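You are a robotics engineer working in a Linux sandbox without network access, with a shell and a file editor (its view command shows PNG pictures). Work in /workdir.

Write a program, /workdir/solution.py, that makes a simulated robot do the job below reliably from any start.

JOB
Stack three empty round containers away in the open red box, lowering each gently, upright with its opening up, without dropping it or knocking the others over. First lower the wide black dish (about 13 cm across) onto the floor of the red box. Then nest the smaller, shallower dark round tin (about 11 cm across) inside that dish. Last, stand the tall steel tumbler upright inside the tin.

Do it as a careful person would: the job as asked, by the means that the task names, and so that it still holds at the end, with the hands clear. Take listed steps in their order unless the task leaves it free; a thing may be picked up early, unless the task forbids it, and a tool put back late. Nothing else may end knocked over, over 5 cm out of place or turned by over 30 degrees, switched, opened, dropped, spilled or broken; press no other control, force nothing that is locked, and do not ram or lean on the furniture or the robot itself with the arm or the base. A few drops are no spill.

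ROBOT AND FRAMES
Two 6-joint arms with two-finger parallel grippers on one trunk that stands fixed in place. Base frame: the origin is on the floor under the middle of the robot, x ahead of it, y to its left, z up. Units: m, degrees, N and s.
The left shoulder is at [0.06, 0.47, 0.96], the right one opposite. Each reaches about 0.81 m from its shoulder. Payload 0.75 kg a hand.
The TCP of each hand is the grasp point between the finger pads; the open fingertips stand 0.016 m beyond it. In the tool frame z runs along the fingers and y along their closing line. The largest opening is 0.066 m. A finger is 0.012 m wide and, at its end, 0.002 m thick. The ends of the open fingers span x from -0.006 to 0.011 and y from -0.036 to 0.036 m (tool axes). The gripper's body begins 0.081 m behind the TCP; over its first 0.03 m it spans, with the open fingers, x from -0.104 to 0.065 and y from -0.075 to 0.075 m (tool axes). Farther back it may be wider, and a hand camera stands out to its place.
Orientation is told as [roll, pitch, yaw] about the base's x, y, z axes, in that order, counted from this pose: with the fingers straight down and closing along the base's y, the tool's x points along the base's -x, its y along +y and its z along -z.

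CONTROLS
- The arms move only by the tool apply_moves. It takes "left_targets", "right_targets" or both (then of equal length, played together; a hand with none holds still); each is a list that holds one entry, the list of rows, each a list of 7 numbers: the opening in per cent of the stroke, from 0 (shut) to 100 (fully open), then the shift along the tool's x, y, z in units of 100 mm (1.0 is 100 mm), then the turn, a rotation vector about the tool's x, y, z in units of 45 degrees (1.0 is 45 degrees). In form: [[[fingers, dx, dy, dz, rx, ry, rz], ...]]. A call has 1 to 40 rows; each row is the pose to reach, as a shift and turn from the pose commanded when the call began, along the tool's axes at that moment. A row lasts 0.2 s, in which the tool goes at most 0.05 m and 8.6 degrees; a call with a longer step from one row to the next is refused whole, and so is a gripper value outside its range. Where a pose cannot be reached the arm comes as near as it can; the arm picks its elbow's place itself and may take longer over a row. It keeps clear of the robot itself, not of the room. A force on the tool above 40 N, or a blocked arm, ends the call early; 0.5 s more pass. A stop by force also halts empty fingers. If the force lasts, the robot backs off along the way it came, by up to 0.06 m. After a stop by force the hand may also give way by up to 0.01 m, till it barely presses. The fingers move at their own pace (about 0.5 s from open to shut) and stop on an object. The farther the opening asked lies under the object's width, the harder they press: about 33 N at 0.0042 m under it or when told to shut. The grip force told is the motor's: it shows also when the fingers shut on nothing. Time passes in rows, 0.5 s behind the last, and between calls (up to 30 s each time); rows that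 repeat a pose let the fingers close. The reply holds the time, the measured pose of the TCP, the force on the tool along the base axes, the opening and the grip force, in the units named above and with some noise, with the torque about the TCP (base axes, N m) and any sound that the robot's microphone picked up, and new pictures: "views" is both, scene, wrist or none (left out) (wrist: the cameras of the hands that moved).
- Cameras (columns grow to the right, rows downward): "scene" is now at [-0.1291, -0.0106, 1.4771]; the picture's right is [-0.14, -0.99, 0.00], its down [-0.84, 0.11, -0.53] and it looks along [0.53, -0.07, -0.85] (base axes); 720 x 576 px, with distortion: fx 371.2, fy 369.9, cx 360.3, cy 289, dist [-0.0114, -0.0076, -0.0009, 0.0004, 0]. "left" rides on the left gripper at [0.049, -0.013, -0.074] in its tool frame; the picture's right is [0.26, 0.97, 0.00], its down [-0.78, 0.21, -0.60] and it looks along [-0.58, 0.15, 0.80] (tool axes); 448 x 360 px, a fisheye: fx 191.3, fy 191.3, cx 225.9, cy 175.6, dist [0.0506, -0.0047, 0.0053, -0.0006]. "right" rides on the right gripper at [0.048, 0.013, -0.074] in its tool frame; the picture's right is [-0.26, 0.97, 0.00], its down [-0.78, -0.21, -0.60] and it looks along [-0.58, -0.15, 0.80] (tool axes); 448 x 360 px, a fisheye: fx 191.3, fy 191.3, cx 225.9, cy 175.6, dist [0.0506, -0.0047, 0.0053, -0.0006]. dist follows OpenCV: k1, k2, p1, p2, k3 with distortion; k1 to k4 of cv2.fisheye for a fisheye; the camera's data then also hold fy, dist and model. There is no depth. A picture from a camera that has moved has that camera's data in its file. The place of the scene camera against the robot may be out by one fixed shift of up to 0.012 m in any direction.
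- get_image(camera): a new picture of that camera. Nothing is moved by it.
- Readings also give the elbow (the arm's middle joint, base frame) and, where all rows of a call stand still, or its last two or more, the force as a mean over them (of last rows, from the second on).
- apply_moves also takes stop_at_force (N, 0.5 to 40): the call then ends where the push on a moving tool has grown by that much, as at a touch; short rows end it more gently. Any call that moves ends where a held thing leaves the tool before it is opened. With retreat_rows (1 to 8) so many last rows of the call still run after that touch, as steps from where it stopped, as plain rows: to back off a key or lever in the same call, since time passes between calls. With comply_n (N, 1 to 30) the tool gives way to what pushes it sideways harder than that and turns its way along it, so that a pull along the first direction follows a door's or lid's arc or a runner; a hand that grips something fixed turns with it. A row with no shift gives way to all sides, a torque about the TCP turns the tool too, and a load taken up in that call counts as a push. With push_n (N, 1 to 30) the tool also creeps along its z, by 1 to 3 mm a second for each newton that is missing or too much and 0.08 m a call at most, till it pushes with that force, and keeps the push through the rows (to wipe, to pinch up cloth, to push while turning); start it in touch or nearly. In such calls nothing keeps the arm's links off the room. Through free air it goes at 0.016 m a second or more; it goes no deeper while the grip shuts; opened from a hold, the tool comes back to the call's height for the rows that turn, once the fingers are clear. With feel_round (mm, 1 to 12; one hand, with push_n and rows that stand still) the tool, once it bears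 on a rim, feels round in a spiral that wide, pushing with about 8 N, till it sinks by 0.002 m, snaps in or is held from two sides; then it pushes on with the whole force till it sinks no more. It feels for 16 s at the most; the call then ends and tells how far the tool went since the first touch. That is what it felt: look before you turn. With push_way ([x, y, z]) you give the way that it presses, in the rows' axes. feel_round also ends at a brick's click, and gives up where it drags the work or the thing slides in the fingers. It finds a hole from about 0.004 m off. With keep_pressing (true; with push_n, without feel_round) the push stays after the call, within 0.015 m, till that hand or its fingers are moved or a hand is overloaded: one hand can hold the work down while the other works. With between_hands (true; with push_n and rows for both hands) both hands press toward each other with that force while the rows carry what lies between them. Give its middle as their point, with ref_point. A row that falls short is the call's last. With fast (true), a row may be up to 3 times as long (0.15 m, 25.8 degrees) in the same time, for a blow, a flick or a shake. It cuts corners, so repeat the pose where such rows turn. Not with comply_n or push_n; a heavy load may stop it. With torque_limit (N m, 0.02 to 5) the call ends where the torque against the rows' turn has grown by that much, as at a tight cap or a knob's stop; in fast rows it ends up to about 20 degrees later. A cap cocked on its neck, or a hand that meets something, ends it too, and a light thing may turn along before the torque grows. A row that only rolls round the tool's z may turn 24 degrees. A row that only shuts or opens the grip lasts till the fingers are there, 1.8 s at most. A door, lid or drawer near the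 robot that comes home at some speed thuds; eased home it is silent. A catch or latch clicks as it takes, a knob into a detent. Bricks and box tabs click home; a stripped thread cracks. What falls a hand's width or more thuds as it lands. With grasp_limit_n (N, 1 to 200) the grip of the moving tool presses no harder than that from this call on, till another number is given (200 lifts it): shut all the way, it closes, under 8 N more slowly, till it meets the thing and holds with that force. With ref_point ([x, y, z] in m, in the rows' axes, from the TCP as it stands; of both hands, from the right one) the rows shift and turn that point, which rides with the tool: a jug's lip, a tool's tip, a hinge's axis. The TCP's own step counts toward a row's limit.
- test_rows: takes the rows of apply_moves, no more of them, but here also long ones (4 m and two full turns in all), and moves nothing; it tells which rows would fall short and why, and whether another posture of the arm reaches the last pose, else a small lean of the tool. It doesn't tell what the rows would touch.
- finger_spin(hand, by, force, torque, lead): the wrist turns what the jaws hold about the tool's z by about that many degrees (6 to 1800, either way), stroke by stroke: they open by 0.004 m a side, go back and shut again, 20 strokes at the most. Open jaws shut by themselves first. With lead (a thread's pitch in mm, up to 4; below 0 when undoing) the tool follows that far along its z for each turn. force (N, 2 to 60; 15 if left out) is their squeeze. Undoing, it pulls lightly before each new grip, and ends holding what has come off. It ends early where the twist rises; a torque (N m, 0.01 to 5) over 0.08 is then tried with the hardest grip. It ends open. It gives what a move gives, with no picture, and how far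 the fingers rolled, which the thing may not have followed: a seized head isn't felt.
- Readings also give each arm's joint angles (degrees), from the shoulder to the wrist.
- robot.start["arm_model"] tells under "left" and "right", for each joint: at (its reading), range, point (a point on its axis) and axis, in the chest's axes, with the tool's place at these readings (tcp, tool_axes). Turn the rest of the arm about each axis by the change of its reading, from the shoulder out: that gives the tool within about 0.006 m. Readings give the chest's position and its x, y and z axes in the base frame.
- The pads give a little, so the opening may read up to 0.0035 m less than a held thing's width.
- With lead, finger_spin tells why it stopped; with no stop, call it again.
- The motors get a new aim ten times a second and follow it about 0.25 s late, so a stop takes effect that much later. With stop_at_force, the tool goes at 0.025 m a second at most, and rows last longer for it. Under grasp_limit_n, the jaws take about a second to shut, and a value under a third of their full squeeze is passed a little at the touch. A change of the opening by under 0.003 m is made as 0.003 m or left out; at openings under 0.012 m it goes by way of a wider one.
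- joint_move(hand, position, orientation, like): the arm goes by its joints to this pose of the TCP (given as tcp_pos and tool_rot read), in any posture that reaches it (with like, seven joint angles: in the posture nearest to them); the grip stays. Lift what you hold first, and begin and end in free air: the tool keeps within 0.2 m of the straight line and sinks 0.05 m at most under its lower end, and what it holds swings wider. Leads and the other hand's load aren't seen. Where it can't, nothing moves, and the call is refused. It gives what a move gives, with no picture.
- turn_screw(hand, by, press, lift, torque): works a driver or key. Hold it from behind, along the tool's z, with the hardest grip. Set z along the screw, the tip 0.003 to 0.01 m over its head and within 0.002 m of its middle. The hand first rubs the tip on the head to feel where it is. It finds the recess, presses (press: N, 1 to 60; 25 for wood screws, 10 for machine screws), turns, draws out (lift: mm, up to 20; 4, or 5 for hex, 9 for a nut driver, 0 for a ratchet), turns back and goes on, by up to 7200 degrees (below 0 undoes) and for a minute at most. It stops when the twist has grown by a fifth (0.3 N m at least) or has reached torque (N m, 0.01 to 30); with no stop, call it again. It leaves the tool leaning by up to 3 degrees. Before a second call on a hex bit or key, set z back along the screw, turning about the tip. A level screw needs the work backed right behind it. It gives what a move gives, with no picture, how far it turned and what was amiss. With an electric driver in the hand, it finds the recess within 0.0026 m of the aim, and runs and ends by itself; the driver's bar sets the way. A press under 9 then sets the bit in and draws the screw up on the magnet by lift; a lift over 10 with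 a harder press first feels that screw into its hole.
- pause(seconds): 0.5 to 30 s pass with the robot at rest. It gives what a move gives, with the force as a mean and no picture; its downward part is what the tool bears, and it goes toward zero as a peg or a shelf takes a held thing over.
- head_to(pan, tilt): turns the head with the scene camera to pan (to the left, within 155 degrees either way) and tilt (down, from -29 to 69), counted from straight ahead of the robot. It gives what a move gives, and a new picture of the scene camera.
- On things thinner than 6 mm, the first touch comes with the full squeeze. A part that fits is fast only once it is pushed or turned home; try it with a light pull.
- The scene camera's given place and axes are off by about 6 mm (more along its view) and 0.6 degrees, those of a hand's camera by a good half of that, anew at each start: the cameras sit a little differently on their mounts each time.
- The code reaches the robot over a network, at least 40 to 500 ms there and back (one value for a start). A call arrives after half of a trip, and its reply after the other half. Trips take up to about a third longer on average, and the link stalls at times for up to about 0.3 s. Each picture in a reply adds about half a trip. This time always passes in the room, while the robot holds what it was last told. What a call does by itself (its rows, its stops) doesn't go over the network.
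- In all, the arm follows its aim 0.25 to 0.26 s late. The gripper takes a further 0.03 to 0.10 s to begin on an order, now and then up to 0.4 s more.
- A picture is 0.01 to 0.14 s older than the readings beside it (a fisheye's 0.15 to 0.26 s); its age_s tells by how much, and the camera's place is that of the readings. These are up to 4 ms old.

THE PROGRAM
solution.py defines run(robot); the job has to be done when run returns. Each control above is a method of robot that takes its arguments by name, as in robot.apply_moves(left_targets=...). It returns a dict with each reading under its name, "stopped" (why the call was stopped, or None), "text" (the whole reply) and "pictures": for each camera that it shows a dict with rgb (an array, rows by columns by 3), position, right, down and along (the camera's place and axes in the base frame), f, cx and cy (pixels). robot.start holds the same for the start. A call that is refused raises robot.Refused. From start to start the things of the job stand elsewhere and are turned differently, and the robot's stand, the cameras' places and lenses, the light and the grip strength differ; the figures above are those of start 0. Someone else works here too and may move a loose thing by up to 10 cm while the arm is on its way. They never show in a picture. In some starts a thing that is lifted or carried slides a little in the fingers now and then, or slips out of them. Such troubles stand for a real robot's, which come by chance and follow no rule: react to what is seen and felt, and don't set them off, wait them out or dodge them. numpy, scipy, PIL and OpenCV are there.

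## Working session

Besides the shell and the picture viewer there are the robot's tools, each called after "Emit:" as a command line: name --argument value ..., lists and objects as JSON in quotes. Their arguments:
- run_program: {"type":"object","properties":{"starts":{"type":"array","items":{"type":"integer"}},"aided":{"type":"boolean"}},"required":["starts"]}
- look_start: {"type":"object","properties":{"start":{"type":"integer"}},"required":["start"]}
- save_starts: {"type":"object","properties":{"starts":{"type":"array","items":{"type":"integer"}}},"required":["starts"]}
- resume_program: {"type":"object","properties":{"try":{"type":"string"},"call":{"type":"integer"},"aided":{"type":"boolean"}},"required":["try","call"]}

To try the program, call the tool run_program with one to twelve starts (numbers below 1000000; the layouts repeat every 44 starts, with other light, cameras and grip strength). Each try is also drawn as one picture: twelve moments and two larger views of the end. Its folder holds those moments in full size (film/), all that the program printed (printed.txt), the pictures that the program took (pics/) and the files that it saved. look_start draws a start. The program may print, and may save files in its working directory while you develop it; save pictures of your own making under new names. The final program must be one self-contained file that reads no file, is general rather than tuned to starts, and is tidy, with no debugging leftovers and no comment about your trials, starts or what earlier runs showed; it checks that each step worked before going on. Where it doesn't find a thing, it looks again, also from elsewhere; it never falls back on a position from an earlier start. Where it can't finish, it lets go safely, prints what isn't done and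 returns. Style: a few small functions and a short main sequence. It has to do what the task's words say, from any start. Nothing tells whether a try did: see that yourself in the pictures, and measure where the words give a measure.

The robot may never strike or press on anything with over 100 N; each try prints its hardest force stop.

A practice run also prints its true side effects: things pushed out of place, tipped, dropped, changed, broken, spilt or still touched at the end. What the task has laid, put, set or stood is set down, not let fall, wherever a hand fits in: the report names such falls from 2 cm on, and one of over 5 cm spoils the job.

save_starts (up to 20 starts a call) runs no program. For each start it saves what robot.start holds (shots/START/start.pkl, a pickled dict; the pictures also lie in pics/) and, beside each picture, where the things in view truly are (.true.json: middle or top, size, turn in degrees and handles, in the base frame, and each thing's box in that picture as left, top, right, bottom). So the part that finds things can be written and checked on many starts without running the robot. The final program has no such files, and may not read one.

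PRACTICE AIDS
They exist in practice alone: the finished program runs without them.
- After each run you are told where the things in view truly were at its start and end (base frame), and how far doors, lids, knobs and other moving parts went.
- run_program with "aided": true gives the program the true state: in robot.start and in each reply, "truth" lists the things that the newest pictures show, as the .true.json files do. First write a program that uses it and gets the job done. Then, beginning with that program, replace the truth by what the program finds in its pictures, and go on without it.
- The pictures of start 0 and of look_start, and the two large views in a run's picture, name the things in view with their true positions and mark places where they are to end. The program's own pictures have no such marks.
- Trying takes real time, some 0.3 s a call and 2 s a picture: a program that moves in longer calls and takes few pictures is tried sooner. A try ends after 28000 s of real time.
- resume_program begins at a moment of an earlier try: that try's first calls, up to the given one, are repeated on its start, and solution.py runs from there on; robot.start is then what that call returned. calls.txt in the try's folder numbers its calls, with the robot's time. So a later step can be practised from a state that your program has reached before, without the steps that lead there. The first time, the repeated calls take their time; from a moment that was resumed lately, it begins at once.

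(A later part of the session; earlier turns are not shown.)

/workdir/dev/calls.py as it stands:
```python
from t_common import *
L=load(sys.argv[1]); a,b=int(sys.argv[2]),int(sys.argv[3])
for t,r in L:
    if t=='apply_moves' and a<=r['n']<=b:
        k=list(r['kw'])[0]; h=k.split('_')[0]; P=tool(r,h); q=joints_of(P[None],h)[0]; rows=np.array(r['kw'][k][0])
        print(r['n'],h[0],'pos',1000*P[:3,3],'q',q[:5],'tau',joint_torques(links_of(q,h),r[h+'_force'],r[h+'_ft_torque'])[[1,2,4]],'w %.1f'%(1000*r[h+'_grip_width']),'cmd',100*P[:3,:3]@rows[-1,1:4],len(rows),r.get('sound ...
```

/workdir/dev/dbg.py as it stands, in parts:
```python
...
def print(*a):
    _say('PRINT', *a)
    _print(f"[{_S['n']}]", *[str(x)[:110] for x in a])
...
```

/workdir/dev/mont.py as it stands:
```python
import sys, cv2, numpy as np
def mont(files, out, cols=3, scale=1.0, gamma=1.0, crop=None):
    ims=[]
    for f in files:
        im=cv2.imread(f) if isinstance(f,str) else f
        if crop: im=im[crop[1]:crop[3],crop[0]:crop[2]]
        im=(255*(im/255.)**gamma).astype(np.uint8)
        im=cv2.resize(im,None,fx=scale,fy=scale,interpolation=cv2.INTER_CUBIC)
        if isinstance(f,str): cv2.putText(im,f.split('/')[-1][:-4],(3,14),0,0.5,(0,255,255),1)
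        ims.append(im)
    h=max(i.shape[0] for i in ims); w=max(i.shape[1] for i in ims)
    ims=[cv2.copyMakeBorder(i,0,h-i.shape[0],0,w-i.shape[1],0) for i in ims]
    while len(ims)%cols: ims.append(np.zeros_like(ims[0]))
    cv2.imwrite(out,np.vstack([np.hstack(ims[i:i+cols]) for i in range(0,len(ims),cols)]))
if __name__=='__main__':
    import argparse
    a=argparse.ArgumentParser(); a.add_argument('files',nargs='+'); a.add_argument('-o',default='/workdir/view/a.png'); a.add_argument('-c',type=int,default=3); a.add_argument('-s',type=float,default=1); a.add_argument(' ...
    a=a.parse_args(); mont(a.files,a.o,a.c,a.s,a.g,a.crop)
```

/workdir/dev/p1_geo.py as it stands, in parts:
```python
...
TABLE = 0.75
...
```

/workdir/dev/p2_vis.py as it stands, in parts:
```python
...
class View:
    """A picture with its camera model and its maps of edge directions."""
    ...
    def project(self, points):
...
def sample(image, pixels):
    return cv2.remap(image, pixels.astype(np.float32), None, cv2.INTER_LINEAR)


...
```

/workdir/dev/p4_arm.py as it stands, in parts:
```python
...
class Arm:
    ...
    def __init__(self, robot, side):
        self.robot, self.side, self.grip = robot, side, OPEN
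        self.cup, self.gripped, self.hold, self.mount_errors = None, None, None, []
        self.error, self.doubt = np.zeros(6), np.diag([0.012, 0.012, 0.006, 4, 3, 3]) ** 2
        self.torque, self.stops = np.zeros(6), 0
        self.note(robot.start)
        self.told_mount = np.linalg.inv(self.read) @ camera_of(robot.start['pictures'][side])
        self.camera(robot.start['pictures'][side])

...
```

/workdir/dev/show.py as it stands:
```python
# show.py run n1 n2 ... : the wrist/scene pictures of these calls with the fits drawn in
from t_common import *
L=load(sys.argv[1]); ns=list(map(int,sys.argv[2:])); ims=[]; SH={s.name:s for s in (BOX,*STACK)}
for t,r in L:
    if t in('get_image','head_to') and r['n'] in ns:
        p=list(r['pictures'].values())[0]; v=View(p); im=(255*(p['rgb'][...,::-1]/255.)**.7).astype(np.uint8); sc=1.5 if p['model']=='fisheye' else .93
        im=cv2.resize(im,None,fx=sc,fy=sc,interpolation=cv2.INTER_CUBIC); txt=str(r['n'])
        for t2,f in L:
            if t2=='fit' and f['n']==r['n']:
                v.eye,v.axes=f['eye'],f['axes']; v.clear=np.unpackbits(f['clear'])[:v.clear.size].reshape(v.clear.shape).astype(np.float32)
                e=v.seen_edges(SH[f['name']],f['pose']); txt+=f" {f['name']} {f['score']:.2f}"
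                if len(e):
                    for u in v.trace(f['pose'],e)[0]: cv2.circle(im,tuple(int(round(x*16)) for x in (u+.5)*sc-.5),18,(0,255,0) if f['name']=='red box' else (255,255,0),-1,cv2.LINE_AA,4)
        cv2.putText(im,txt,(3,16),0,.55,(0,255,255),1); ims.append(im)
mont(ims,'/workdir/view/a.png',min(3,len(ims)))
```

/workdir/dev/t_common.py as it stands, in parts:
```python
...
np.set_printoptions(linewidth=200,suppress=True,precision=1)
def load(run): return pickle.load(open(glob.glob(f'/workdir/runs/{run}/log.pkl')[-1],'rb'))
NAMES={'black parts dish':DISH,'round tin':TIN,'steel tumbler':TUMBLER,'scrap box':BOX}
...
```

Emit:
run_program --starts '[21,36,37,25,34,30,4,7]' --aided true

```text
start 21: the program ran to its end; ended at 406 s after 202 calls; force stops 0; side effects: none; picture: runs/016_start21/film.png
truly, at the start (base frame, m): black parts dish middle [0.439, -0.401, 0.773], turned -144.0 degrees; scrap box middle [0.531, -0.211, 0.812], turned 91.0 degrees; round tin middle [0.398, 0.019, 0.766], turned -88.0 degrees; steel tumbler middle [0.593, 0.084, 0.807], turned 92.0 degrees
truly, at the end (base frame, m): black parts dish middle [0.513, -0.214, 0.777], turned -12.0 degrees; scrap box middle [0.531, -0.211, 0.813], turned 91.0 degrees; round tin middle [0.512, -0.213, 0.774], turned 56.0 degrees; steel tumbler middle [0.508, -0.213, 0.819], turned 82.0 degrees
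truly, parts that move: cooler motor shaft turns from 0 (shut) to 360 (open) degrees: -0 at the start, -0 to -0 on the way, -0 at the end; tester dial turns from 0 (shut) to 110 (open) degrees: 0 at the start, 0 to 0 on the way, 0 at the end
[202] The dish, the tin and the tumbler are stacked in the box.

start 36: the program ran to its end; ended at 526 s after 253 calls; force stops 2, the hardest at 40 N; side effects: none; picture: runs/016_start36/film.png
truly, at the start (base frame, m): black parts dish middle [0.378, -0.419, 0.773], turned -50.0 degrees; scrap box middle [0.542, -0.122, 0.812], turned 151.0 degrees; round tin middle [0.363, 0.162, 0.766], turned 19.0 degrees; steel tumbler middle [0.548, 0.332, 0.807], turned 88.0 degrees
truly, at the end (base frame, m): black parts dish middle [0.554, -0.093, 0.777], turned 113.0 degrees; scrap box middle [0.542, -0.122, 0.813], turned 151.0 degrees; round tin middle [0.555, -0.091, 0.774], turned 83.0 degrees; steel tumbler middle [0.548, -0.08, 0.819], turned 121.0 degrees
truly, parts that move: cooler motor shaft turns from 0 (shut) to 360 (open) degrees: -0 at the start, -0 to -0 on the way, -0 at the end; tester dial turns from 0 (shut) to 110 (open) degrees: 0 at the start, 0 to 0 on the way, 0 at the end
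212 stopped in row 3 (right hand): the force on the tool passed its limit 
214 stopped in row 10 (right hand): the force on the tool passed its limit
[214] Starting afresh: the right arm was stopped twice: stopped in row 10 (right hand): the force on the tool passed
[224] Starting afresh: the red box seems to have moved.
[253] The dish, the tin and the tumbler are stacked in the box.

start 37: the program ran to its end; ended at 472 s after 218 calls; force stops 25, the hardest at 57 N; side effects: none; picture: runs/016_start37/film.png
truly, at the start (base frame, m): black parts dish middle [0.474, -0.235, 0.773], turned 130.0 degrees; scrap box middle [0.491, 0.062, 0.812], turned 96.0 degrees; round tin middle [0.521, 0.228, 0.766], turned 97.0 degrees; steel tumbler middle [0.503, 0.47, 0.807], turned 34.0 degrees
truly, at the end (base frame, m): black parts dish middle [0.529, 0.065, 0.777], turned -106.0 degrees; scrap box middle [0.493, 0.059, 0.813], turned 96.0 degrees; round tin middle [0.531, 0.065, 0.774], turned 153.0 degrees; steel tumbler middle [0.503, 0.47, 0.807], turned 34.0 degrees
truly, parts that move: cooler motor shaft turns from 0 (shut) to 360 (open) degrees: -0 at the start, -0 to -0 on the way, -0 at the end; tester dial turns from 0 (shut) to 110 (open) degrees: 0 at the start, 0 to 0 on the way, 0 at the end
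Starting afresh: the left arm was stopped twice: stopped in row 3 (left hand): the force on the tool passed it
178 stopped in row 19 (left hand): the force on the tool passed its limit 
179 stopped in row 2 (left hand): the force on the tool passed its limit a
[179] Starting afresh: the left arm was stopped twice: stopped in row 2 (left hand): the force on the tool passed it
182 stopped in row 18 (left hand): the force on the tool passed its limit 
183 stopped in row 2 (left hand): the force on the tool passed its limit a
[183] Starting afresh: the left arm was stopped twice: stopped in row 2 (left hand): the force on the tool passed it
186 stopped in row 18 (left hand): the force on the tool passed its limit 
187 stopped in row 2 (left hand): the force on the tool passed its limit a
[187] Starting afresh: the left arm was stopped twice: stopped in row 2 (left hand): the force on the tool passed it
190 stopped in row 18 (left hand): the force on the tool passed its limit 
191 stopped in row 2 (left hand): the force on the tool passed its limit a
[191] Starting afresh: the left arm was stopped twice: stopped in row 2 (left hand): the force on the tool passed it
194 stopped in row 18 (left hand): the force on the tool passed its limit 
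195 stopped in row 2 (left hand): the force on the tool passed its limit a
[195] Starting afresh: the left arm was stopped twice: stopped in row 2 (left hand): the force on the tool passed it
198 stopped in row 19 (left hand): the force on the tool passed its limit 
199 stopped in row 2 (left hand): the force on the tool passed its limit a
[199] Starting afresh: the left arm was stopped twice: stopped in row 2 (left hand): the force on the tool passed it
202 stopped in row 18 (left hand): the force on the tool passed its limit 
203 stopped in row 2 (left hand): the force on the tool passed its limit a
[203] Starting afresh: the left arm was stopped twice: stopped in row 2 (left hand): the force on the tool passed it
206 stopped in row 18 (left hand): the force on the tool passed its limit 
208 stopped in row 2 (left hand): the force on the tool passed its limit a
210 stopped in row 2 (left hand): the force on the tool passed its limit a
215 stopped in row 4 (left hand): the force on the tool passed its limit a
216 stopped in row 5 (left hand): the force on the tool passed its limit a
[216] Starting afresh: the left arm was stopped twice: stopped in row 5 (left hand): the force on the tool passed it
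[218] Not stacked: tumbler.

start 25: the program ran to its end; ended at 478 s after 255 calls; force stops 0; side effects: none; picture: runs/016_start25/film.png
truly, at the start (base frame, m): black parts dish middle [0.416, -0.323, 0.773], turned -94.0 degrees; scrap box middle [0.437, -0.091, 0.812], turned 161.0 degrees; round tin middle [0.577, 0.123, 0.766], turned -102.0 degrees; steel tumbler middle [0.436, 0.337, 0.807], turned -85.0 degrees
truly, at the end (base frame, m): black parts dish middle [0.432, -0.124, 0.777], turned 113.0 degrees; scrap box middle [0.439, -0.094, 0.813], turned 161.0 degrees; round tin middle [0.432, -0.125, 0.774], turned 105.0 degrees; steel tumbler middle [0.448, -0.136, 0.819], turned -138.0 degrees
truly, parts that move: tester dial turns from 0 (shut) to 110 (open) degrees: 0 at the start, 0 to 0 on the way, 0 at the end; cooler motor shaft turns from 0 (shut) to 360 (open) degrees: -0 at the start, -0 to -0 on the way, -0 at the end
[255] The dish, the tin and the tumbler are stacked in the box.

start 34: the program ran to its end; ended at 296 s after 154 calls; force stops 1, the hardest at 40 N; side effects: none; picture: runs/016_start34/film.png
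truly, at the start (base frame, m): black parts dish middle [0.385, -0.317, 0.773], turned -121.0 degrees; scrap box middle [0.398, -0.073, 0.812], turned 60.0 degrees; round tin middle [0.365, 0.219, 0.766], turned -178.0 degrees; steel tumbler middle [0.514, 0.165, 0.807], turned 157.0 degrees
truly, at the end (base frame, m): black parts dish middle [0.402, -0.072, 0.777], turned -20.0 degrees; scrap box middle [0.399, -0.072, 0.813], turned 59.0 degrees; round tin middle [0.403, -0.071, 0.774], turned -136.0 degrees; steel tumbler middle [0.413, -0.073, 0.819], turned -150.0 degrees
truly, parts that move: cooler motor shaft turns from 0 (shut) to 360 (open) degrees: -0 at the start, -0 to -0 on the way, -0 at the end; tester dial turns from 0 (shut) to 110 (open) degrees: 0 at the start, 0 to 0 on the way, 0 at the end
108 stopped in row 1 (left hand): the force on the tool passed its limit a
[154] The dish, the tin and the tumbler are stacked in the box.

start 30: the program ran to its end; ended at 310 s after 159 calls; force stops 0; side effects: none; picture: runs/016_start30/film.png
truly, at the start (base frame, m): black parts dish middle [0.424, -0.393, 0.773], turned -23.0 degrees; scrap box middle [0.366, -0.161, 0.812], turned -7.0 degrees; round tin middle [0.371, 0.121, 0.766], turned -73.0 degrees; steel tumbler middle [0.514, 0.216, 0.807], turned -170.0 degrees
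truly, at the end (base frame, m): black parts dish middle [0.368, -0.155, 0.777], turned -171.0 degrees; scrap box middle [0.366, -0.161, 0.813], turned -7.0 degrees; round tin middle [0.369, -0.155, 0.774], turned -51.0 degrees; steel tumbler middle [0.361, -0.147, 0.819], turned 139.0 degrees
truly, parts that move: cooler motor shaft turns from 0 (shut) to 360 (open) degrees: -0 at the start, -0 to -0 on the way, -0 at the end; tester dial turns from 0 (shut) to 110 (open) degrees: 0 at the start, 0 to 0 on the way, 0 at the end
[159] The dish, the tin and the tumbler are stacked in the box.

start 4: the program ran to its end; ended at 353 s after 177 calls; force stops 0; side effects: none; picture: runs/016_start4/film.png
truly, at the start (base frame, m): black parts dish middle [0.371, -0.184, 0.773], turned -140.0 degrees; scrap box middle [0.425, 0.071, 0.812], turned -85.0 degrees; round tin middle [0.421, 0.283, 0.766], turned -95.0 degrees; steel tumbler middle [0.382, 0.408, 0.807], turned 157.0 degrees
truly, at the end (base frame, m): black parts dish middle [0.428, 0.074, 0.777], turned -5.0 degrees; scrap box middle [0.425, 0.072, 0.813], turned -85.0 degrees; round tin middle [0.429, 0.073, 0.774], turned -125.0 degrees; steel tumbler middle [0.422, 0.065, 0.819], turned 177.0 degrees
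truly, parts that move: cooler motor shaft turns from 0 (shut) to 360 (open) degrees: -0 at the start, -0 to -0 on the way, -0 at the end; tester dial turns from 0 (shut) to 110 (open) degrees: 0 at the start, 0 to 0 on the way, 0 at the end
[34] Starting afresh: the fingers did not get the wall of the dish.
[177] The dish, the tin and the tumbler are stacked in the box.

start 7: the program ran to its end; ended at 349 s after 204 calls; force stops 0; side effects: none; picture: runs/016_start7/film.png
truly, at the start (base frame, m): black parts dish middle [0.365, -0.474, 0.773], turned 69.0 degrees; scrap box middle [0.401, -0.231, 0.812], turned 66.0 degrees; round tin middle [0.352, 0.025, 0.766], turned -65.0 degrees; steel tumbler middle [0.42, 0.186, 0.807], turned 30.0 degrees
truly, at the end (base frame, m): black parts dish middle [0.401, -0.232, 0.777], turned -35.0 degrees; scrap box middle [0.4, -0.232, 0.813], turned 66.0 degrees; round tin middle [0.4, -0.232, 0.774], turned 87.0 degrees; steel tumbler middle [0.403, -0.231, 0.819], turned -159.0 degrees
truly, parts that move: cooler motor shaft turns from 0 (shut) to 360 (open) degrees: -0 at the start, -0 to -0 on the way, -0 at the end; tester dial turns from 0 (shut) to 110 (open) degrees: 0 at the start, 0 to 0 on the way, 0 at the end
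[23] Starting afresh: the right hand does not see the dish.
[204] The dish, the tin and the tumbler are stacked in the box.
```

```bash
cd /workdir/dev; python summ.py '016*' | cut -c1-420; sed -n '/^\[16[0-9]\]/,/^\[184\]/p' ../runs/016_start37/trace.txt | cut -c1-200; python calls.py 016_start37 170 184;  python calls.py 016_start37 204 218
```

```text
016_start21 
  [20]r.dish B cl13 s569 (0,-2,4 t3/5) z3 tau-5 L0.67/3.69 CT0.76 
  [66]r.tin B cl11 s527 (1,-4,2 t2/5) z5 tau-6 L0.84/3.6 CT0.93 
  [114]l.tumbler T s534 (-4,1,5 t0/1) z-5 tau-5 L0.85/-1.43 
  [159]r.tumbler B cl19 s508 (-4,-1,3 t1/0) z0 tau-6 L0.68/-0.84 CT0.77
016_start25 
  [17]r.dish B cl13 s577 (0,0,9 t0/5) z-3 tau-7 L0.57/13.82 CT0.81 
  [64]l.tin T s433 (3,2,-4 t0/0) z3 tau-6 L0.83/4.55 
  [109]r.tin T s278 (4,-2,1 t2/2) z-1 tau-6 L0.84/0.66 
  [162]r.tin B cl11 s532 (-0,1,4 t0/6) z2 tau-5 L0.88/5.21 CT0.93 
  [208]l.tumbler B cl8 s573 (-2,-14,1 t10/1) z5 tau-5 L0.31/37.02 CT0.75
016_start30 
  [16]r.dish B cl11 s348 (-0,-3,4 t0/0) z-4 tau-5 L0.89/1.11 CT0.85 
  [62]r.tin B cl8 s411 (-2,-2,0 t1/4) z5 tau-8 L0.72/1.96 CT0.84 
  [110]l.tumbler B cl11 s565 (-7,-7,6 t4/1) z-1 tau-5 L0.78/-3.62 CT0.84
016_start34 
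  [19]r.dish B cl14 s568 (0,0,5 t0/0) z-5 tau-6 L0.72/0.59 CT0.86 
  [65]l.tin B cl1 s581 (-1,3,6 t2/11) z7 tau-6 L0.77/2.66 CT0.92 
  [112]l.tumbler B cl21 s567 (3,4,-2 t1/1) z5 tau-5 L0.93/9.7 CT0.77
016_start36 
  [17]r.dish B cl9 s553 (3,3,9 t7/10) z6 tau-6 L0.82/-0.68 CT0.83 
  [60]l.tin T s556 (-3,6,2 t0/0) z-2 tau-5 L0.91/-2.95 
  [102]r.tin B cl7 s570 (0,2,3 t1/5) z3 tau-5 L0.84/2.82 CT0.92 
  [148]l.tumbler T s567 (1,6,6 t1/0) z-5 tau-6 L0.78/-5.39 
  [196]r.tumbler <214: the right arm was stopped twice: stoppe> B cl7 s504 <224: the red box seems to have moved.> B cl11 s512 (2,7,-4 t6/0) z10 tau-6 L0.6/30.15 CT0.85
016_start37 
  [22]r.dish T s444 (-4,7,4 t0/1) z-5 tau-6 L0.92/0.29 
  [68]l.dish B cl3 s549 (-4,2,6 t5/10) z7 tau-6 L0.93/-3.42 CT0.96 
  [114]l.tin B cl8 s582 (5,1,2 t0/5) z2 tau-7 L0.77/-16.95 CT0.95 
  [160]l.tumbler <170: the left arm stays 0.020 m short.> 
  [173]l.tumbler <175: the left arm was stopped twice: stopped> 
  [177]l.tumbler <179: the left arm was stopped twice: stopped> 
  [181]l.tumbler <183: the left arm was stopped twice: stopped> 
  [185]l.tumbler <187: the left arm was stopped twice: stopped> 
  [189]l.tumbler <191: the left arm was stopped twice: stopped> 
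  [193]l.tumbler <195: the left arm was stopped twice: stopped> 
  [197]l.tumbler <199: the left arm was stopped twice: stopped> 
  [201]l.tumbler <203: the left arm was stopped twice: stopped> 
  [205]l.tumbler <216: the left arm was stopped twice: stopped>
016_start4 
  [21]r.dish <34: the fingers did not get the wall of the> 
  [40]r.dish B cl12 s581 (1,-0,-6 t0/1) z5 tau-6 L0.88/6.03 CT0.91 
  [91]l.tin B cl10 s525 (0,-0,-2 t1/5) z8 tau-5 L0.78/4.04 CT0.92 
  [134]l.tumbler B cl19 s509 (5,5,1 t0/0) z2 tau-5 L0.79/5.21 CT0.79
016_start7 
  [17]r.dish <23: the right hand does not see the dish.> 
  [27]r.dish B cl11 s461 (2,-1,4 t0/0) z-4 tau-6 L0.69/-7.3 CT0.86 
  [71]r.tin B cl11 s429 (1,1,0 t0/5) z5 tau-6 L0.92/7.36 CT0.93 
  [116]l.tumbler T s530 (1,-3,2 t0/0) z-2 tau-5 L0.73/-5.66 
  [161]r.tumbler B cl39 s451 (0,1,-1 t0/0) z4 tau-6 L0.78/6.62 CT0.71
[160] SURVEY red box [508.2  57.2] off [15.2 -1.8] tumbler [513.5 471.6] off [10.5  1.6] dish [542.7  56.8] off [13.7 -8.2] tin [544.3  63.9] off [13.3 -1.1] yaw 6.62 edge 0.36
[160] PICK left tumbler [486.6 494.7 854.3] tooltilt 15.51 stretch 456.84 cl -37.29 q [  9.0  39.0  81.0 -14.0  69.0 -36.0] cpu 0.03
[161]  go l [486.6 494.7 935.3] calls 1 off [-0.9  1.0  3.2  0.6  0.4  0.7] lean 0.00
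[162]  grip 45 w 29.90 moved [ 1.1 -1.4  1.2]
[164]   sight l tumbler 0.90 90 seen [ 2.8 -6.2  4.7  0.2 -0.1 -0.0] err [ 7.9 -0.7 -9.4  5.3 -0.2  2.1]
[165] !! stopped stopped in row 4 (left hand): the force on the tool passed its limit a
[167] !! stopped stopped in row 2 (left hand): the force on the tool passed its limit a
[169] !! stopped stopped in row 2 (left hand): the force on the tool passed its limit a
[170] PRINT Starting afresh: the left arm stays 0.020 m short.
[171]  go l [ 280.0  580.0 1080.0] calls 1 off [-9.3  2.6  0.3 -0.1 -4.1 -2.3] lean 0.00
[172]  grip 100 w 65.90 moved [-0.8  0.2  0.9]
[173] SURVEY red box [508.2  57.2] off [15.2 -1.8] tumbler [513.4 471.6] off [10.4  1.6] dish [542.7  56.8] off [13.7 -8.2] tin [544.3  63.9] off [13.3 -1.1] yaw 6.62 edge 0.36
[173] PICK left tumbler [486.0 494.0 854.2] tooltilt 20.38 stretch 469.30 cl -37.14 q [ 11.0  42.0  77.0 -17.0  74.0 -34.0] cpu 0.03
[174] !! stopped stopped in row 21 (left hand): the force on the tool passed its limit 
[175] !! stopped stopped in row 3 (left hand): the force on the tool passed its limit a
[175] PRINT Starting afresh: the left arm was stopped twice: stopped in row 3 (left hand): the force on the tool passed its limit at 40 N (the readings are from after the stop); the commanded pose is 
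[176]  go l [ 280.0  580.0 1080.0] calls 1 off [-7.5 -1.4 -0.8  0.4 -3.0 -0.3] lean 0.00
[177] SURVEY red box [508.3  57.2] off [15.3 -1.8] tumbler [513.4 471.6] off [10.4  1.6] dish [542.7  56.8] off [13.7 -8.2] tin [544.4  63.9] off [13.4 -1.1] yaw 6.61 edge 0.36
[177] PICK left tumbler [486.0 494.0 854.2] tooltilt 20.38 stretch 469.33 cl -37.14 q [ 11.0  42.0  77.0 -17.0  74.0 -34.0] cpu 0.03
[178] !! stopped stopped in row 19 (left hand): the force on the tool passed its limit 
[179] !! stopped stopped in row 2 (left hand): the force on the tool passed its limit a
[179] PRINT Starting afresh: the left arm was stopped twice: stopped in row 2 (left hand): the force on the tool passed its limit at 40 N (the readings are from after the stop); the commanded pose is 
[180]  go l [ 280.0  580.0 1080.0] calls 1 off [-5.4 -3.0  0.4  0.4 -2.0 -0.2] lean 0.00
[181] SURVEY red box [508.2  57.2] off [15.2 -1.8] tumbler [513.4 471.5] off [10.4  1.5] dish [542.7  56.8] off [13.7 -8.2] tin [544.3  63.9] off [13.3 -1.1] yaw 6.61 edge 0.36
[181] PICK left tumbler [486.0 494.0 854.2] tooltilt 20.38 stretch 469.35 cl -37.14 q [ 11.0  42.0  77.0 -17.0  74.0 -34.0] cpu 0.03
[182] !! stopped stopped in row 18 (left hand): the force on the tool passed its limit 
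[183] !! stopped stopped in row 2 (left hand): the force on the tool passed its limit a
[183] PRINT Starting afresh: the left arm was stopped twice: stopped in row 2 (left hand): the force on the tool passed its limit at 40 N (the readings are from after the stop); the commanded pose is 
[184]  go l [ 280.0  580.0 1080.0] calls 1 off [-3.7 -3.4 -0.8  0.1 -1.9 -0.0] lean 0.00
170 l pos [481.8 500.6 938. ] q [ 12.1  31.   77.4 -17.4  79.2] tau [-10.1  -3.   -2.9] w 29.9 cmd [ -4.7  -4.7 -20.9] 3 
171 l pos [ 262.8  583.3 1089.7] q [ 35.8 -14.   98.1  -7.7  94. ] tau [ 2.7  0.9 -0.3] w 29.9 cmd [-135.6  218.4  138.3] 18 
172 l pos [ 262.   583.5 1090.6] q [ 36.3 -14.1  98.1  -8.1  94.2] tau [ 2.4  1.4 -0.3] w 65.9 cmd [0. 0. 0.] 4 
174 l pos [464.9 499.4 951.1] q [ 12.7  32.   74.4 -17.5  88.5] tau [-0.5 -1.5 -1.7] w 65.9 cmd [ 146.    30.2 -240.8] 21 
175 l pos [472.4 492.4 958.2] q [ 12.7  32.5  72.6 -20.1  89.4] tau [-2.7 -1.7 -1.7] w 65.9 cmd [17.1 -1.  -5.1] 3 
176 l pos [ 264.6  579.3 1088.6] q [ 33.8 -13.9  98.2  -6.6  94. ] tau [ 2.8 -1.4 -0.3] w 65.9 cmd [-127.4  207.7   95.9] 18 
178 l pos [473.2 492.1 957. ] q [ 12.3  32.8  72.2 -19.3  89.4] tau [-2.  -2.1 -1.8] w 65.9 cmd [ 145.6   39.7 -234.1] 19 
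179 l pos [474.5 491.1 958.4] q [ 12.4  32.7  72.2 -20.   89.3] tau [-2.1  0.  -1.5] w 65.9 cmd [11.4  6.  -8.6] 2 
180 l pos [ 266.7  577.7 1089.8] q [ 32.6 -13.2  97.4  -6.   94.8] tau [ 2.7 -1.2 -0.4] w 65.9 cmd [-121.2  212.3   98.6] 18 
182 l pos [473.4 492.  957.4] q [ 12.4  32.8  72.2 -19.6  89.6] tau [-1.8 -3.  -1. ] w 65.9 cmd [ 144.5   42.5 -232.7] 18 
183 l pos [474.4 491.9 958.6] q [ 12.6  32.8  72.1 -20.2  89.5] tau [-1.7 -0.  -1.6] w 65.9 cmd [12.2  6.2 -8.1] 2 
184 l pos [ 268.4  577.3 1088.6] q [ 32.5 -12.9  97.3  -6.2  94.7] tau [ 3.1 -1.1 -0.3] w 65.9 cmd [-120.9  211.9   96.6] 18 
204 l pos [ 267.5  578.2 1088.5] q [ 32.8 -13.   97.5  -6.2  94.6] tau [ 2.5 -1.7 -0.3] w 65.9 cmd [-118.   214.2   98.4] 18 
206 l pos [473.2 490.8 956.8] q [ 12.1  32.8  72.3 -19.5  89.4] tau [-1.8 -2.9 -1.1] w 65.9 cmd [ 145.    42.8 -230.3] 18 
207 l pos [475.5 490.7 958. ] q [ 12.4  32.8  72.1 -20.3  89.1] tau [-10.6   1.3  -3.1] w 65.9 cmd [12.3  7.3 -7.6] 2 
208 l pos [475.1 489.9 959. ] q [ 12.4  32.7  72.1 -20.4  89.3] tau [-1.3  0.  -1.6] w 65.9 cmd [  5.7   5.4 -13.1] 2 
209 l pos [476.7 489.9 958.1] q [ 12.4  32.8  72.2 -20.4  88.8] tau [-10.3   1.4  -2.9] w 65.9 cmd [  7.6   5.8 -12.8] 2 
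210 l pos [476.8 488.8 958.8] q [ 12.2  32.8  72.  -20.4  89.1] tau [-2.4 -0.8 -1.7] w 65.9 cmd [  4.5   5.6 -13.1] 2 
211 l pos [477.5 489.1 958. ] q [ 12.2  32.8  72.1 -20.4  88.6] tau [-9.1 -1.7 -2.6] w 65.9 cmd [  3.7   6.3 -14.6] 2 
212 l pos [477.5 489.3 957.9] q [ 12.3  32.8  72.1 -20.5  88.6] tau [-10.3   0.2  -4. ] w 29.9 cmd [0. 0. 0.] 4 
215 l pos [478.6 488.1 957.6] q [ 12.1  32.6  72.3 -20.4  88. ] tau [-1.6  0.8 -1.5] w 29.9 cmd [  8.1   6.4 -39. ] 6 
216 l pos [481.4 488.  954. ] q [ 11.7  32.3  73.3 -19.9  85.8] tau [-1.9  1.5 -1.4] w 29.9 cmd [  3.7   6.7 -38.6] 5 
217 l pos [ 268.2  579.1 1090.5] q [ 32.8 -12.6  96.8  -6.1  95.1] tau [ 2.8 -1.3 -0.3] w 29.9 cmd [-113.6  219.9  114.2] 18 
218 l pos [ 267.3  579.4 1090.3] q [ 33.  -12.8  96.9  -6.1  95.1] tau [ 2.7 -1.4 -0.2] w 65.9 cmd [0. 0. 0.] 4 
```

View /workdir/runs/016_start37/film.png

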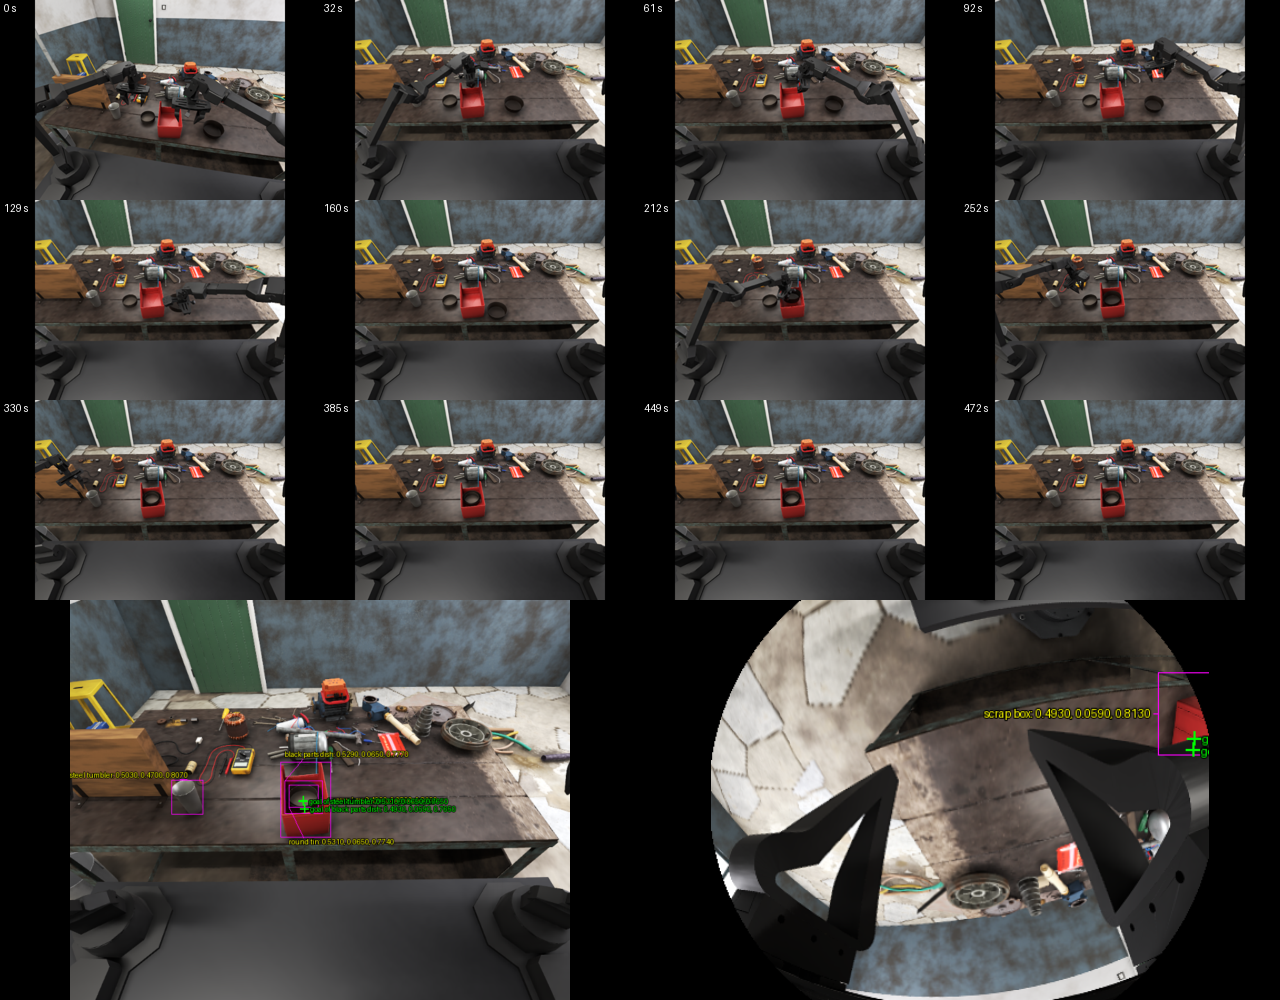

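```bash
cd /workdir/dev; ls ../runs/016_start37/film ../shots/37 ../shots/37/pics; python - <<'E'
import json,glob,collections
print(json.dumps(json.load(open(glob.glob('/workdir/shots/37/pics/*scene.true.json')[0])))[:1500])
c=collections.Counter()
for s in range(44):
    for f in glob.glob(f'/workdir/shots/{s}/pics/*.true.json'):
        d=json.load(open(f)); d=d if isinstance(d,list) else d.get('things',d)
        for t in d: c[t['name']]+=1
print(c)
E
python show.py 016_start37 160 163 164 173 213 214
```

```text
../runs/016_start37/film:
00_0s.png
01_32s.png
02_61s.png
03_92s.png
04_129s.png
05_160s.png
06_212s.png
07_252s.png
08_330s.png
09_385s.png
10_449s.png
11_472s.png

../shots/37:
pics
start.pkl

../shots/37/pics:
000_left.json
000_left.png
000_left.true.json
000_right.json
000_right.png
000_right.true.json
000_scene.json
000_scene.png
000_scene.true.json
{"time_s": 0.0, "things": [{"name": "black parts dish", "centre": [0.474, -0.235, 0.773], "size": [0.136, 0.133, 0.046], "yaw": 130.0, "tilt": 0, "foot_top_z": [0.75, 0.796], "box": [483, 345, 546, 401]}, {"name": "scrap box", "centre": [0.491, 0.062, 0.812], "size": [0.15, 0.235, 0.125], "yaw": 96.0, "tilt": 0, "foot_top_z": [0.75, 0.875], "handles": [[0.605, 0.074, 0.815]], "box": [353, 291, 425, 398]}, {"name": "round tin", "centre": [0.521, 0.228, 0.766], "size": [0.108, 0.108, 0.032], "yaw": 97.0, "tilt": 0, "foot_top_z": [0.75, 0.782], "box": [304, 319, 346, 357]}, {"name": "steel tumbler", "centre": [0.503, 0.47, 0.807], "size": [0.076, 0.074, 0.114], "yaw": 34.0, "tilt": 0, "foot_top_z": [0.75, 0.864], "box": [211, 295, 247, 343]}]}
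Counter({'black parts dish': 132, 'scrap box': 132, 'round tin': 132, 'steel tumbler': 132, 'scorched capacitor': 3, 'tester dial': 3, 'red test probe': 3, 'yellow tester': 3, 'black test probe': 3})
```

View /workdir/view/a.png

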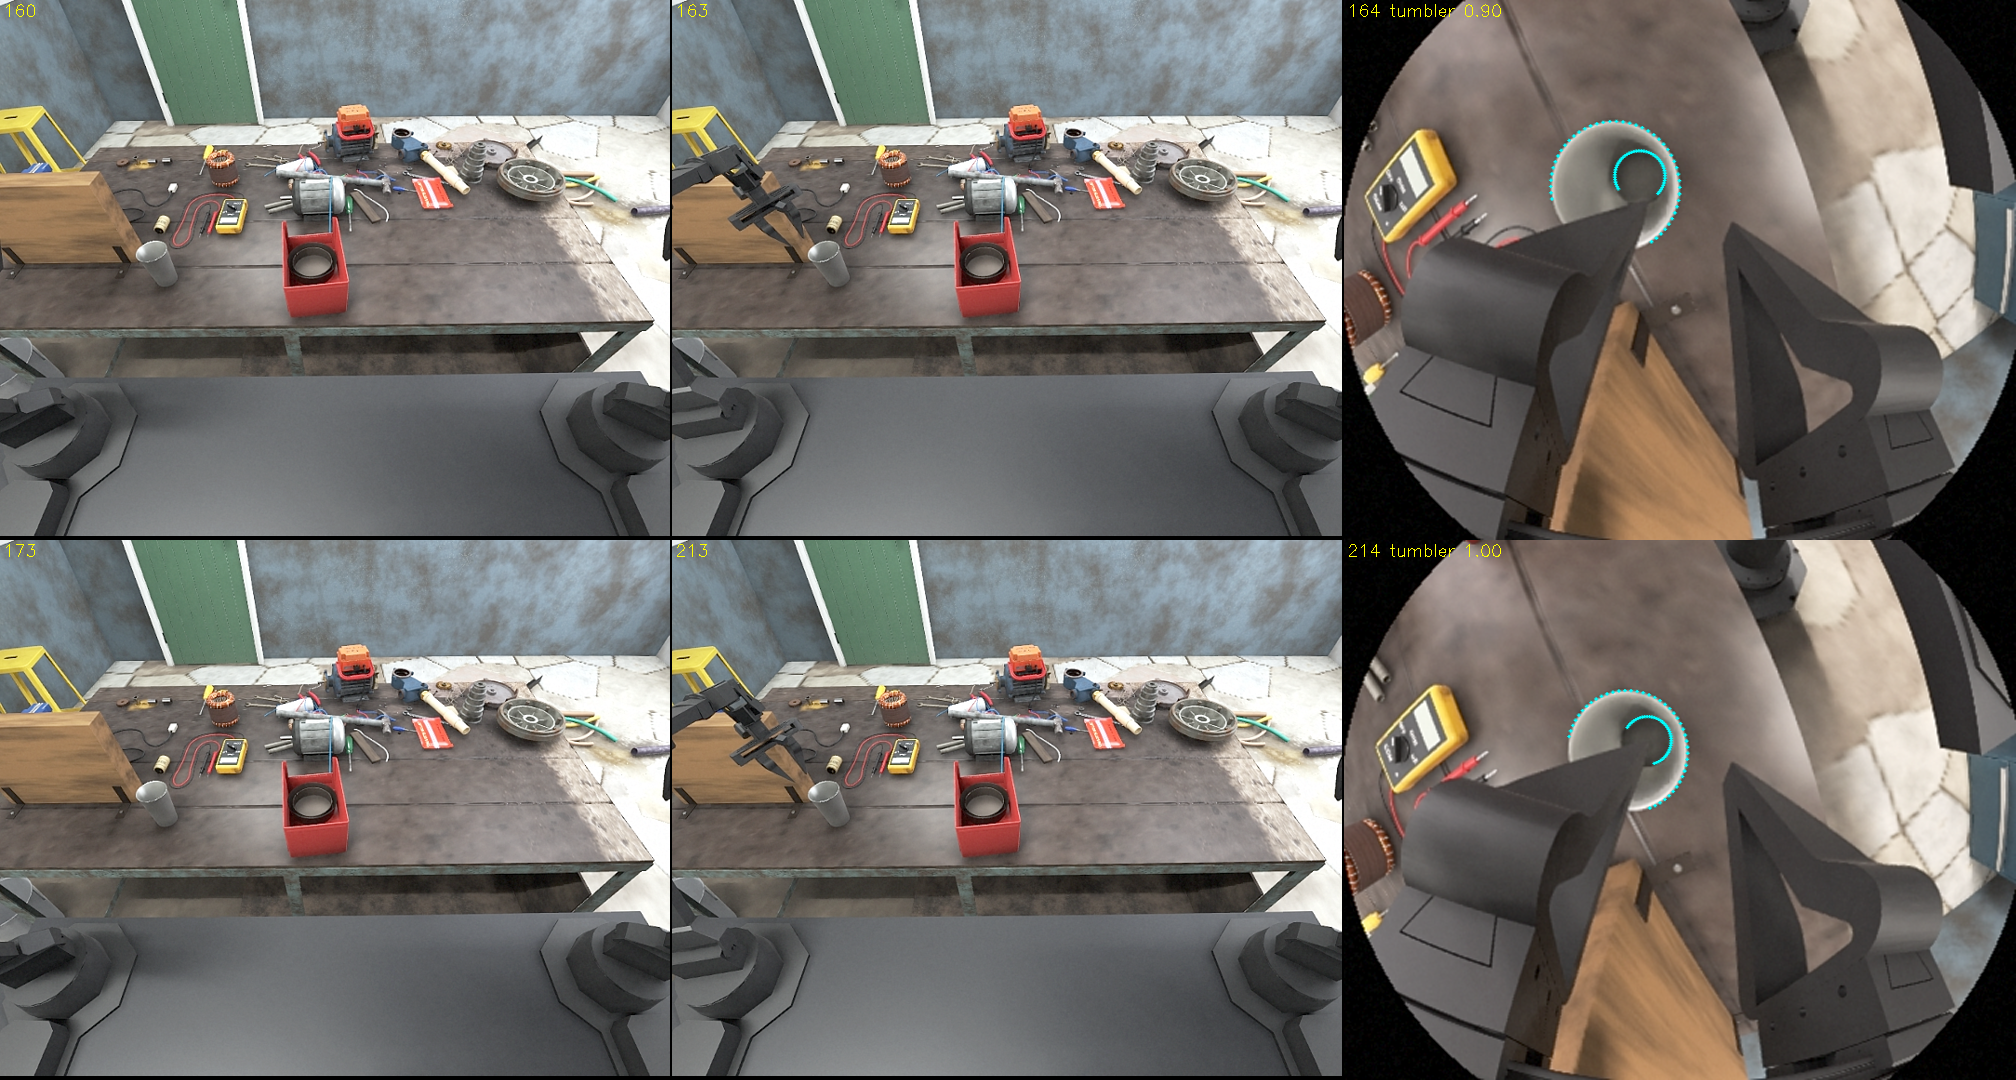

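```bash
cd /workdir/dev; cat > t28.py <<'E'
from t_common import *
import os
ims=[]; seen=set()
for d in sorted(glob.glob('/workdir/runs/01[3-6]*')):
    s=int(d.split('start')[1])%44
    if s in seen: continue
    seen.add(s)
    L=pickle.load(open(d+'/log.pkl','rb')); hs=[r for t,r in L if t=='head_to']
    if not hs: seen.discard(s); continue
    v=View(hs[0]['pictures']['scene'])
    X,Y=np.meshgrid(np.arange(.9,.25,-.002),np.arange(1.0,.2,-.002),indexing='ij')
    P=np.stack([X,Y,0*X+TABLE],-1); im=sample(v.picture['rgb'][...,::-1].copy(),v.project(P))
    for x in np.arange(.3,.9,.1): cv2.line(im,(0,int((.9-x)/.002)),(400,int((.9-x)/.002)),(0,255,0) if abs(x-.5)<.01 else (90,90,90),1)
    for y in np.arange(.3,1,.1): cv2.line(im,(int((1-y)/.002),0),(int((1-y)/.002),400),(0,255,0) if abs(y-.5)<.01 else (90,90,90),1)
    cv2.putText(im,str(s),(3,16),0,.6,(0,255,255),2); ims.append(im)
mont(ims,'/workdir/view/a.png',5)
E
python t28.py
```

```text
(no output)
```

View /workdir/view/a.png

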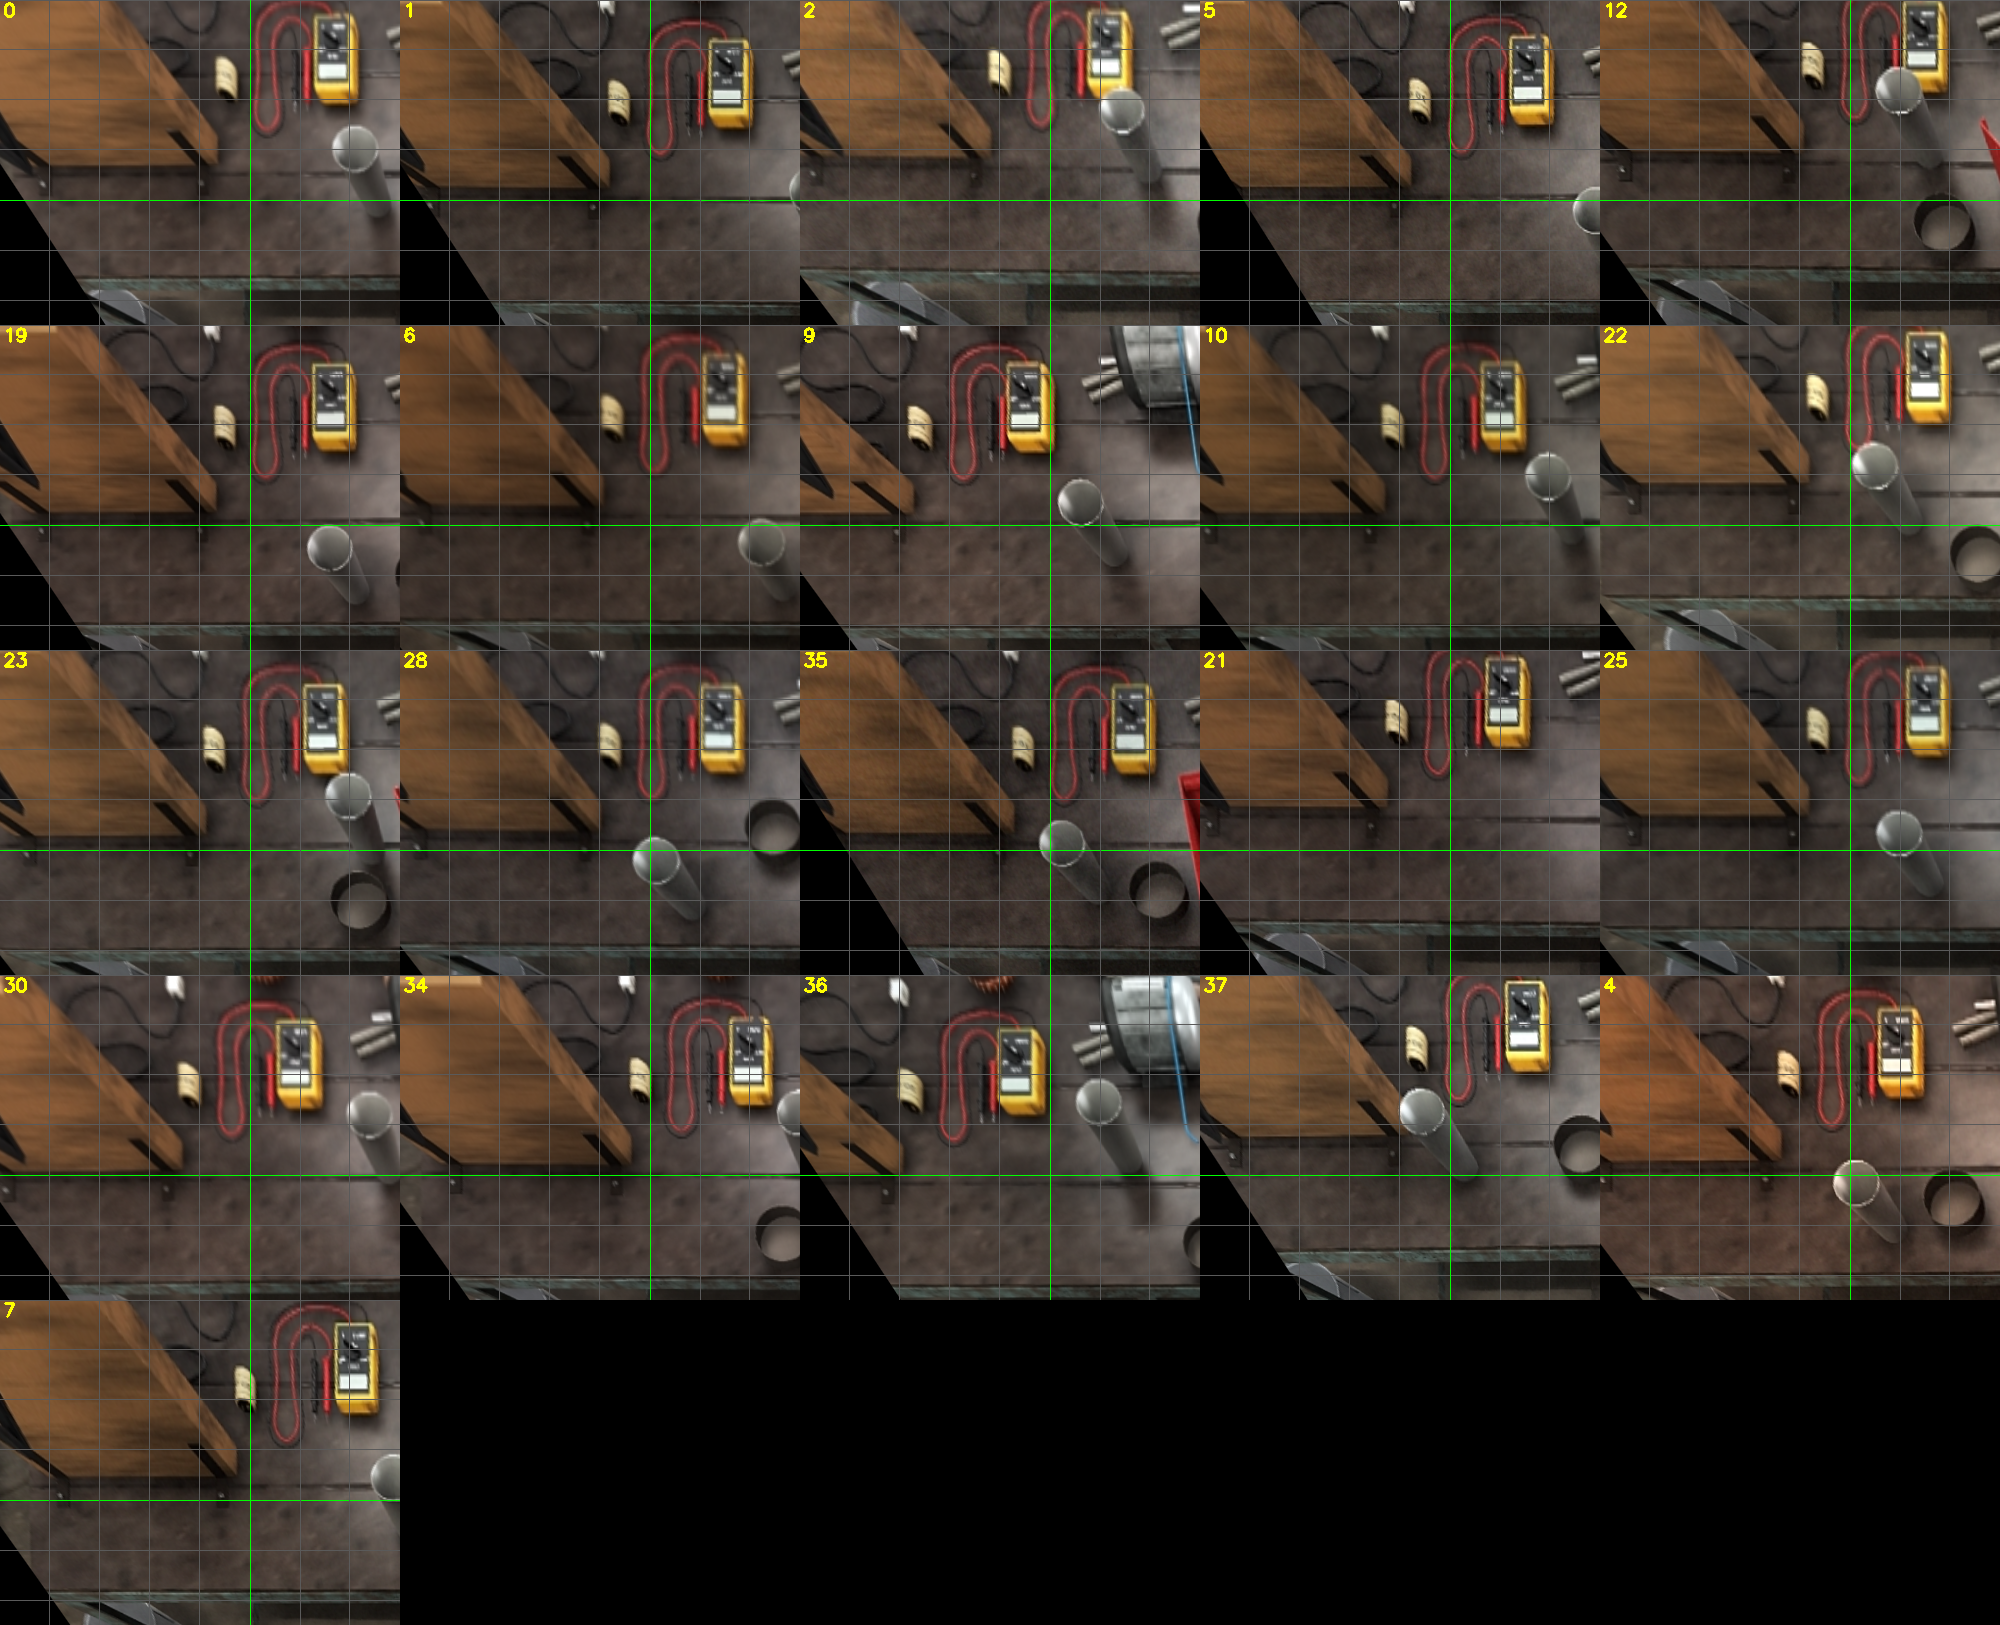

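```bash
cd /workdir/dev; cat > t29.py <<'E'
from t_common import *
ims=[]
for run in ('016_start37','016_start34','016_start36'):
    L=load(run); p=[r for t,r in L if t=='head_to'][0]['pictures']['scene']
    im=cv2.resize(p['rgb'][150:330,0:200,::-1],None,fx=3.3,fy=3.3,interpolation=cv2.INTER_CUBIC)
    for k in range(0,200,20):
        cv2.putText(im,str(k),(int(k*3.3),10),0,.35,(0,255,255),1); cv2.putText(im,str(k+150),(0,int(k*3.3)),0,.35,(0,255,255),1)
    ims.append(im)
mont(ims,'/workdir/view/a.png',3)
E
python t29.py
```

```text
(no output)
```

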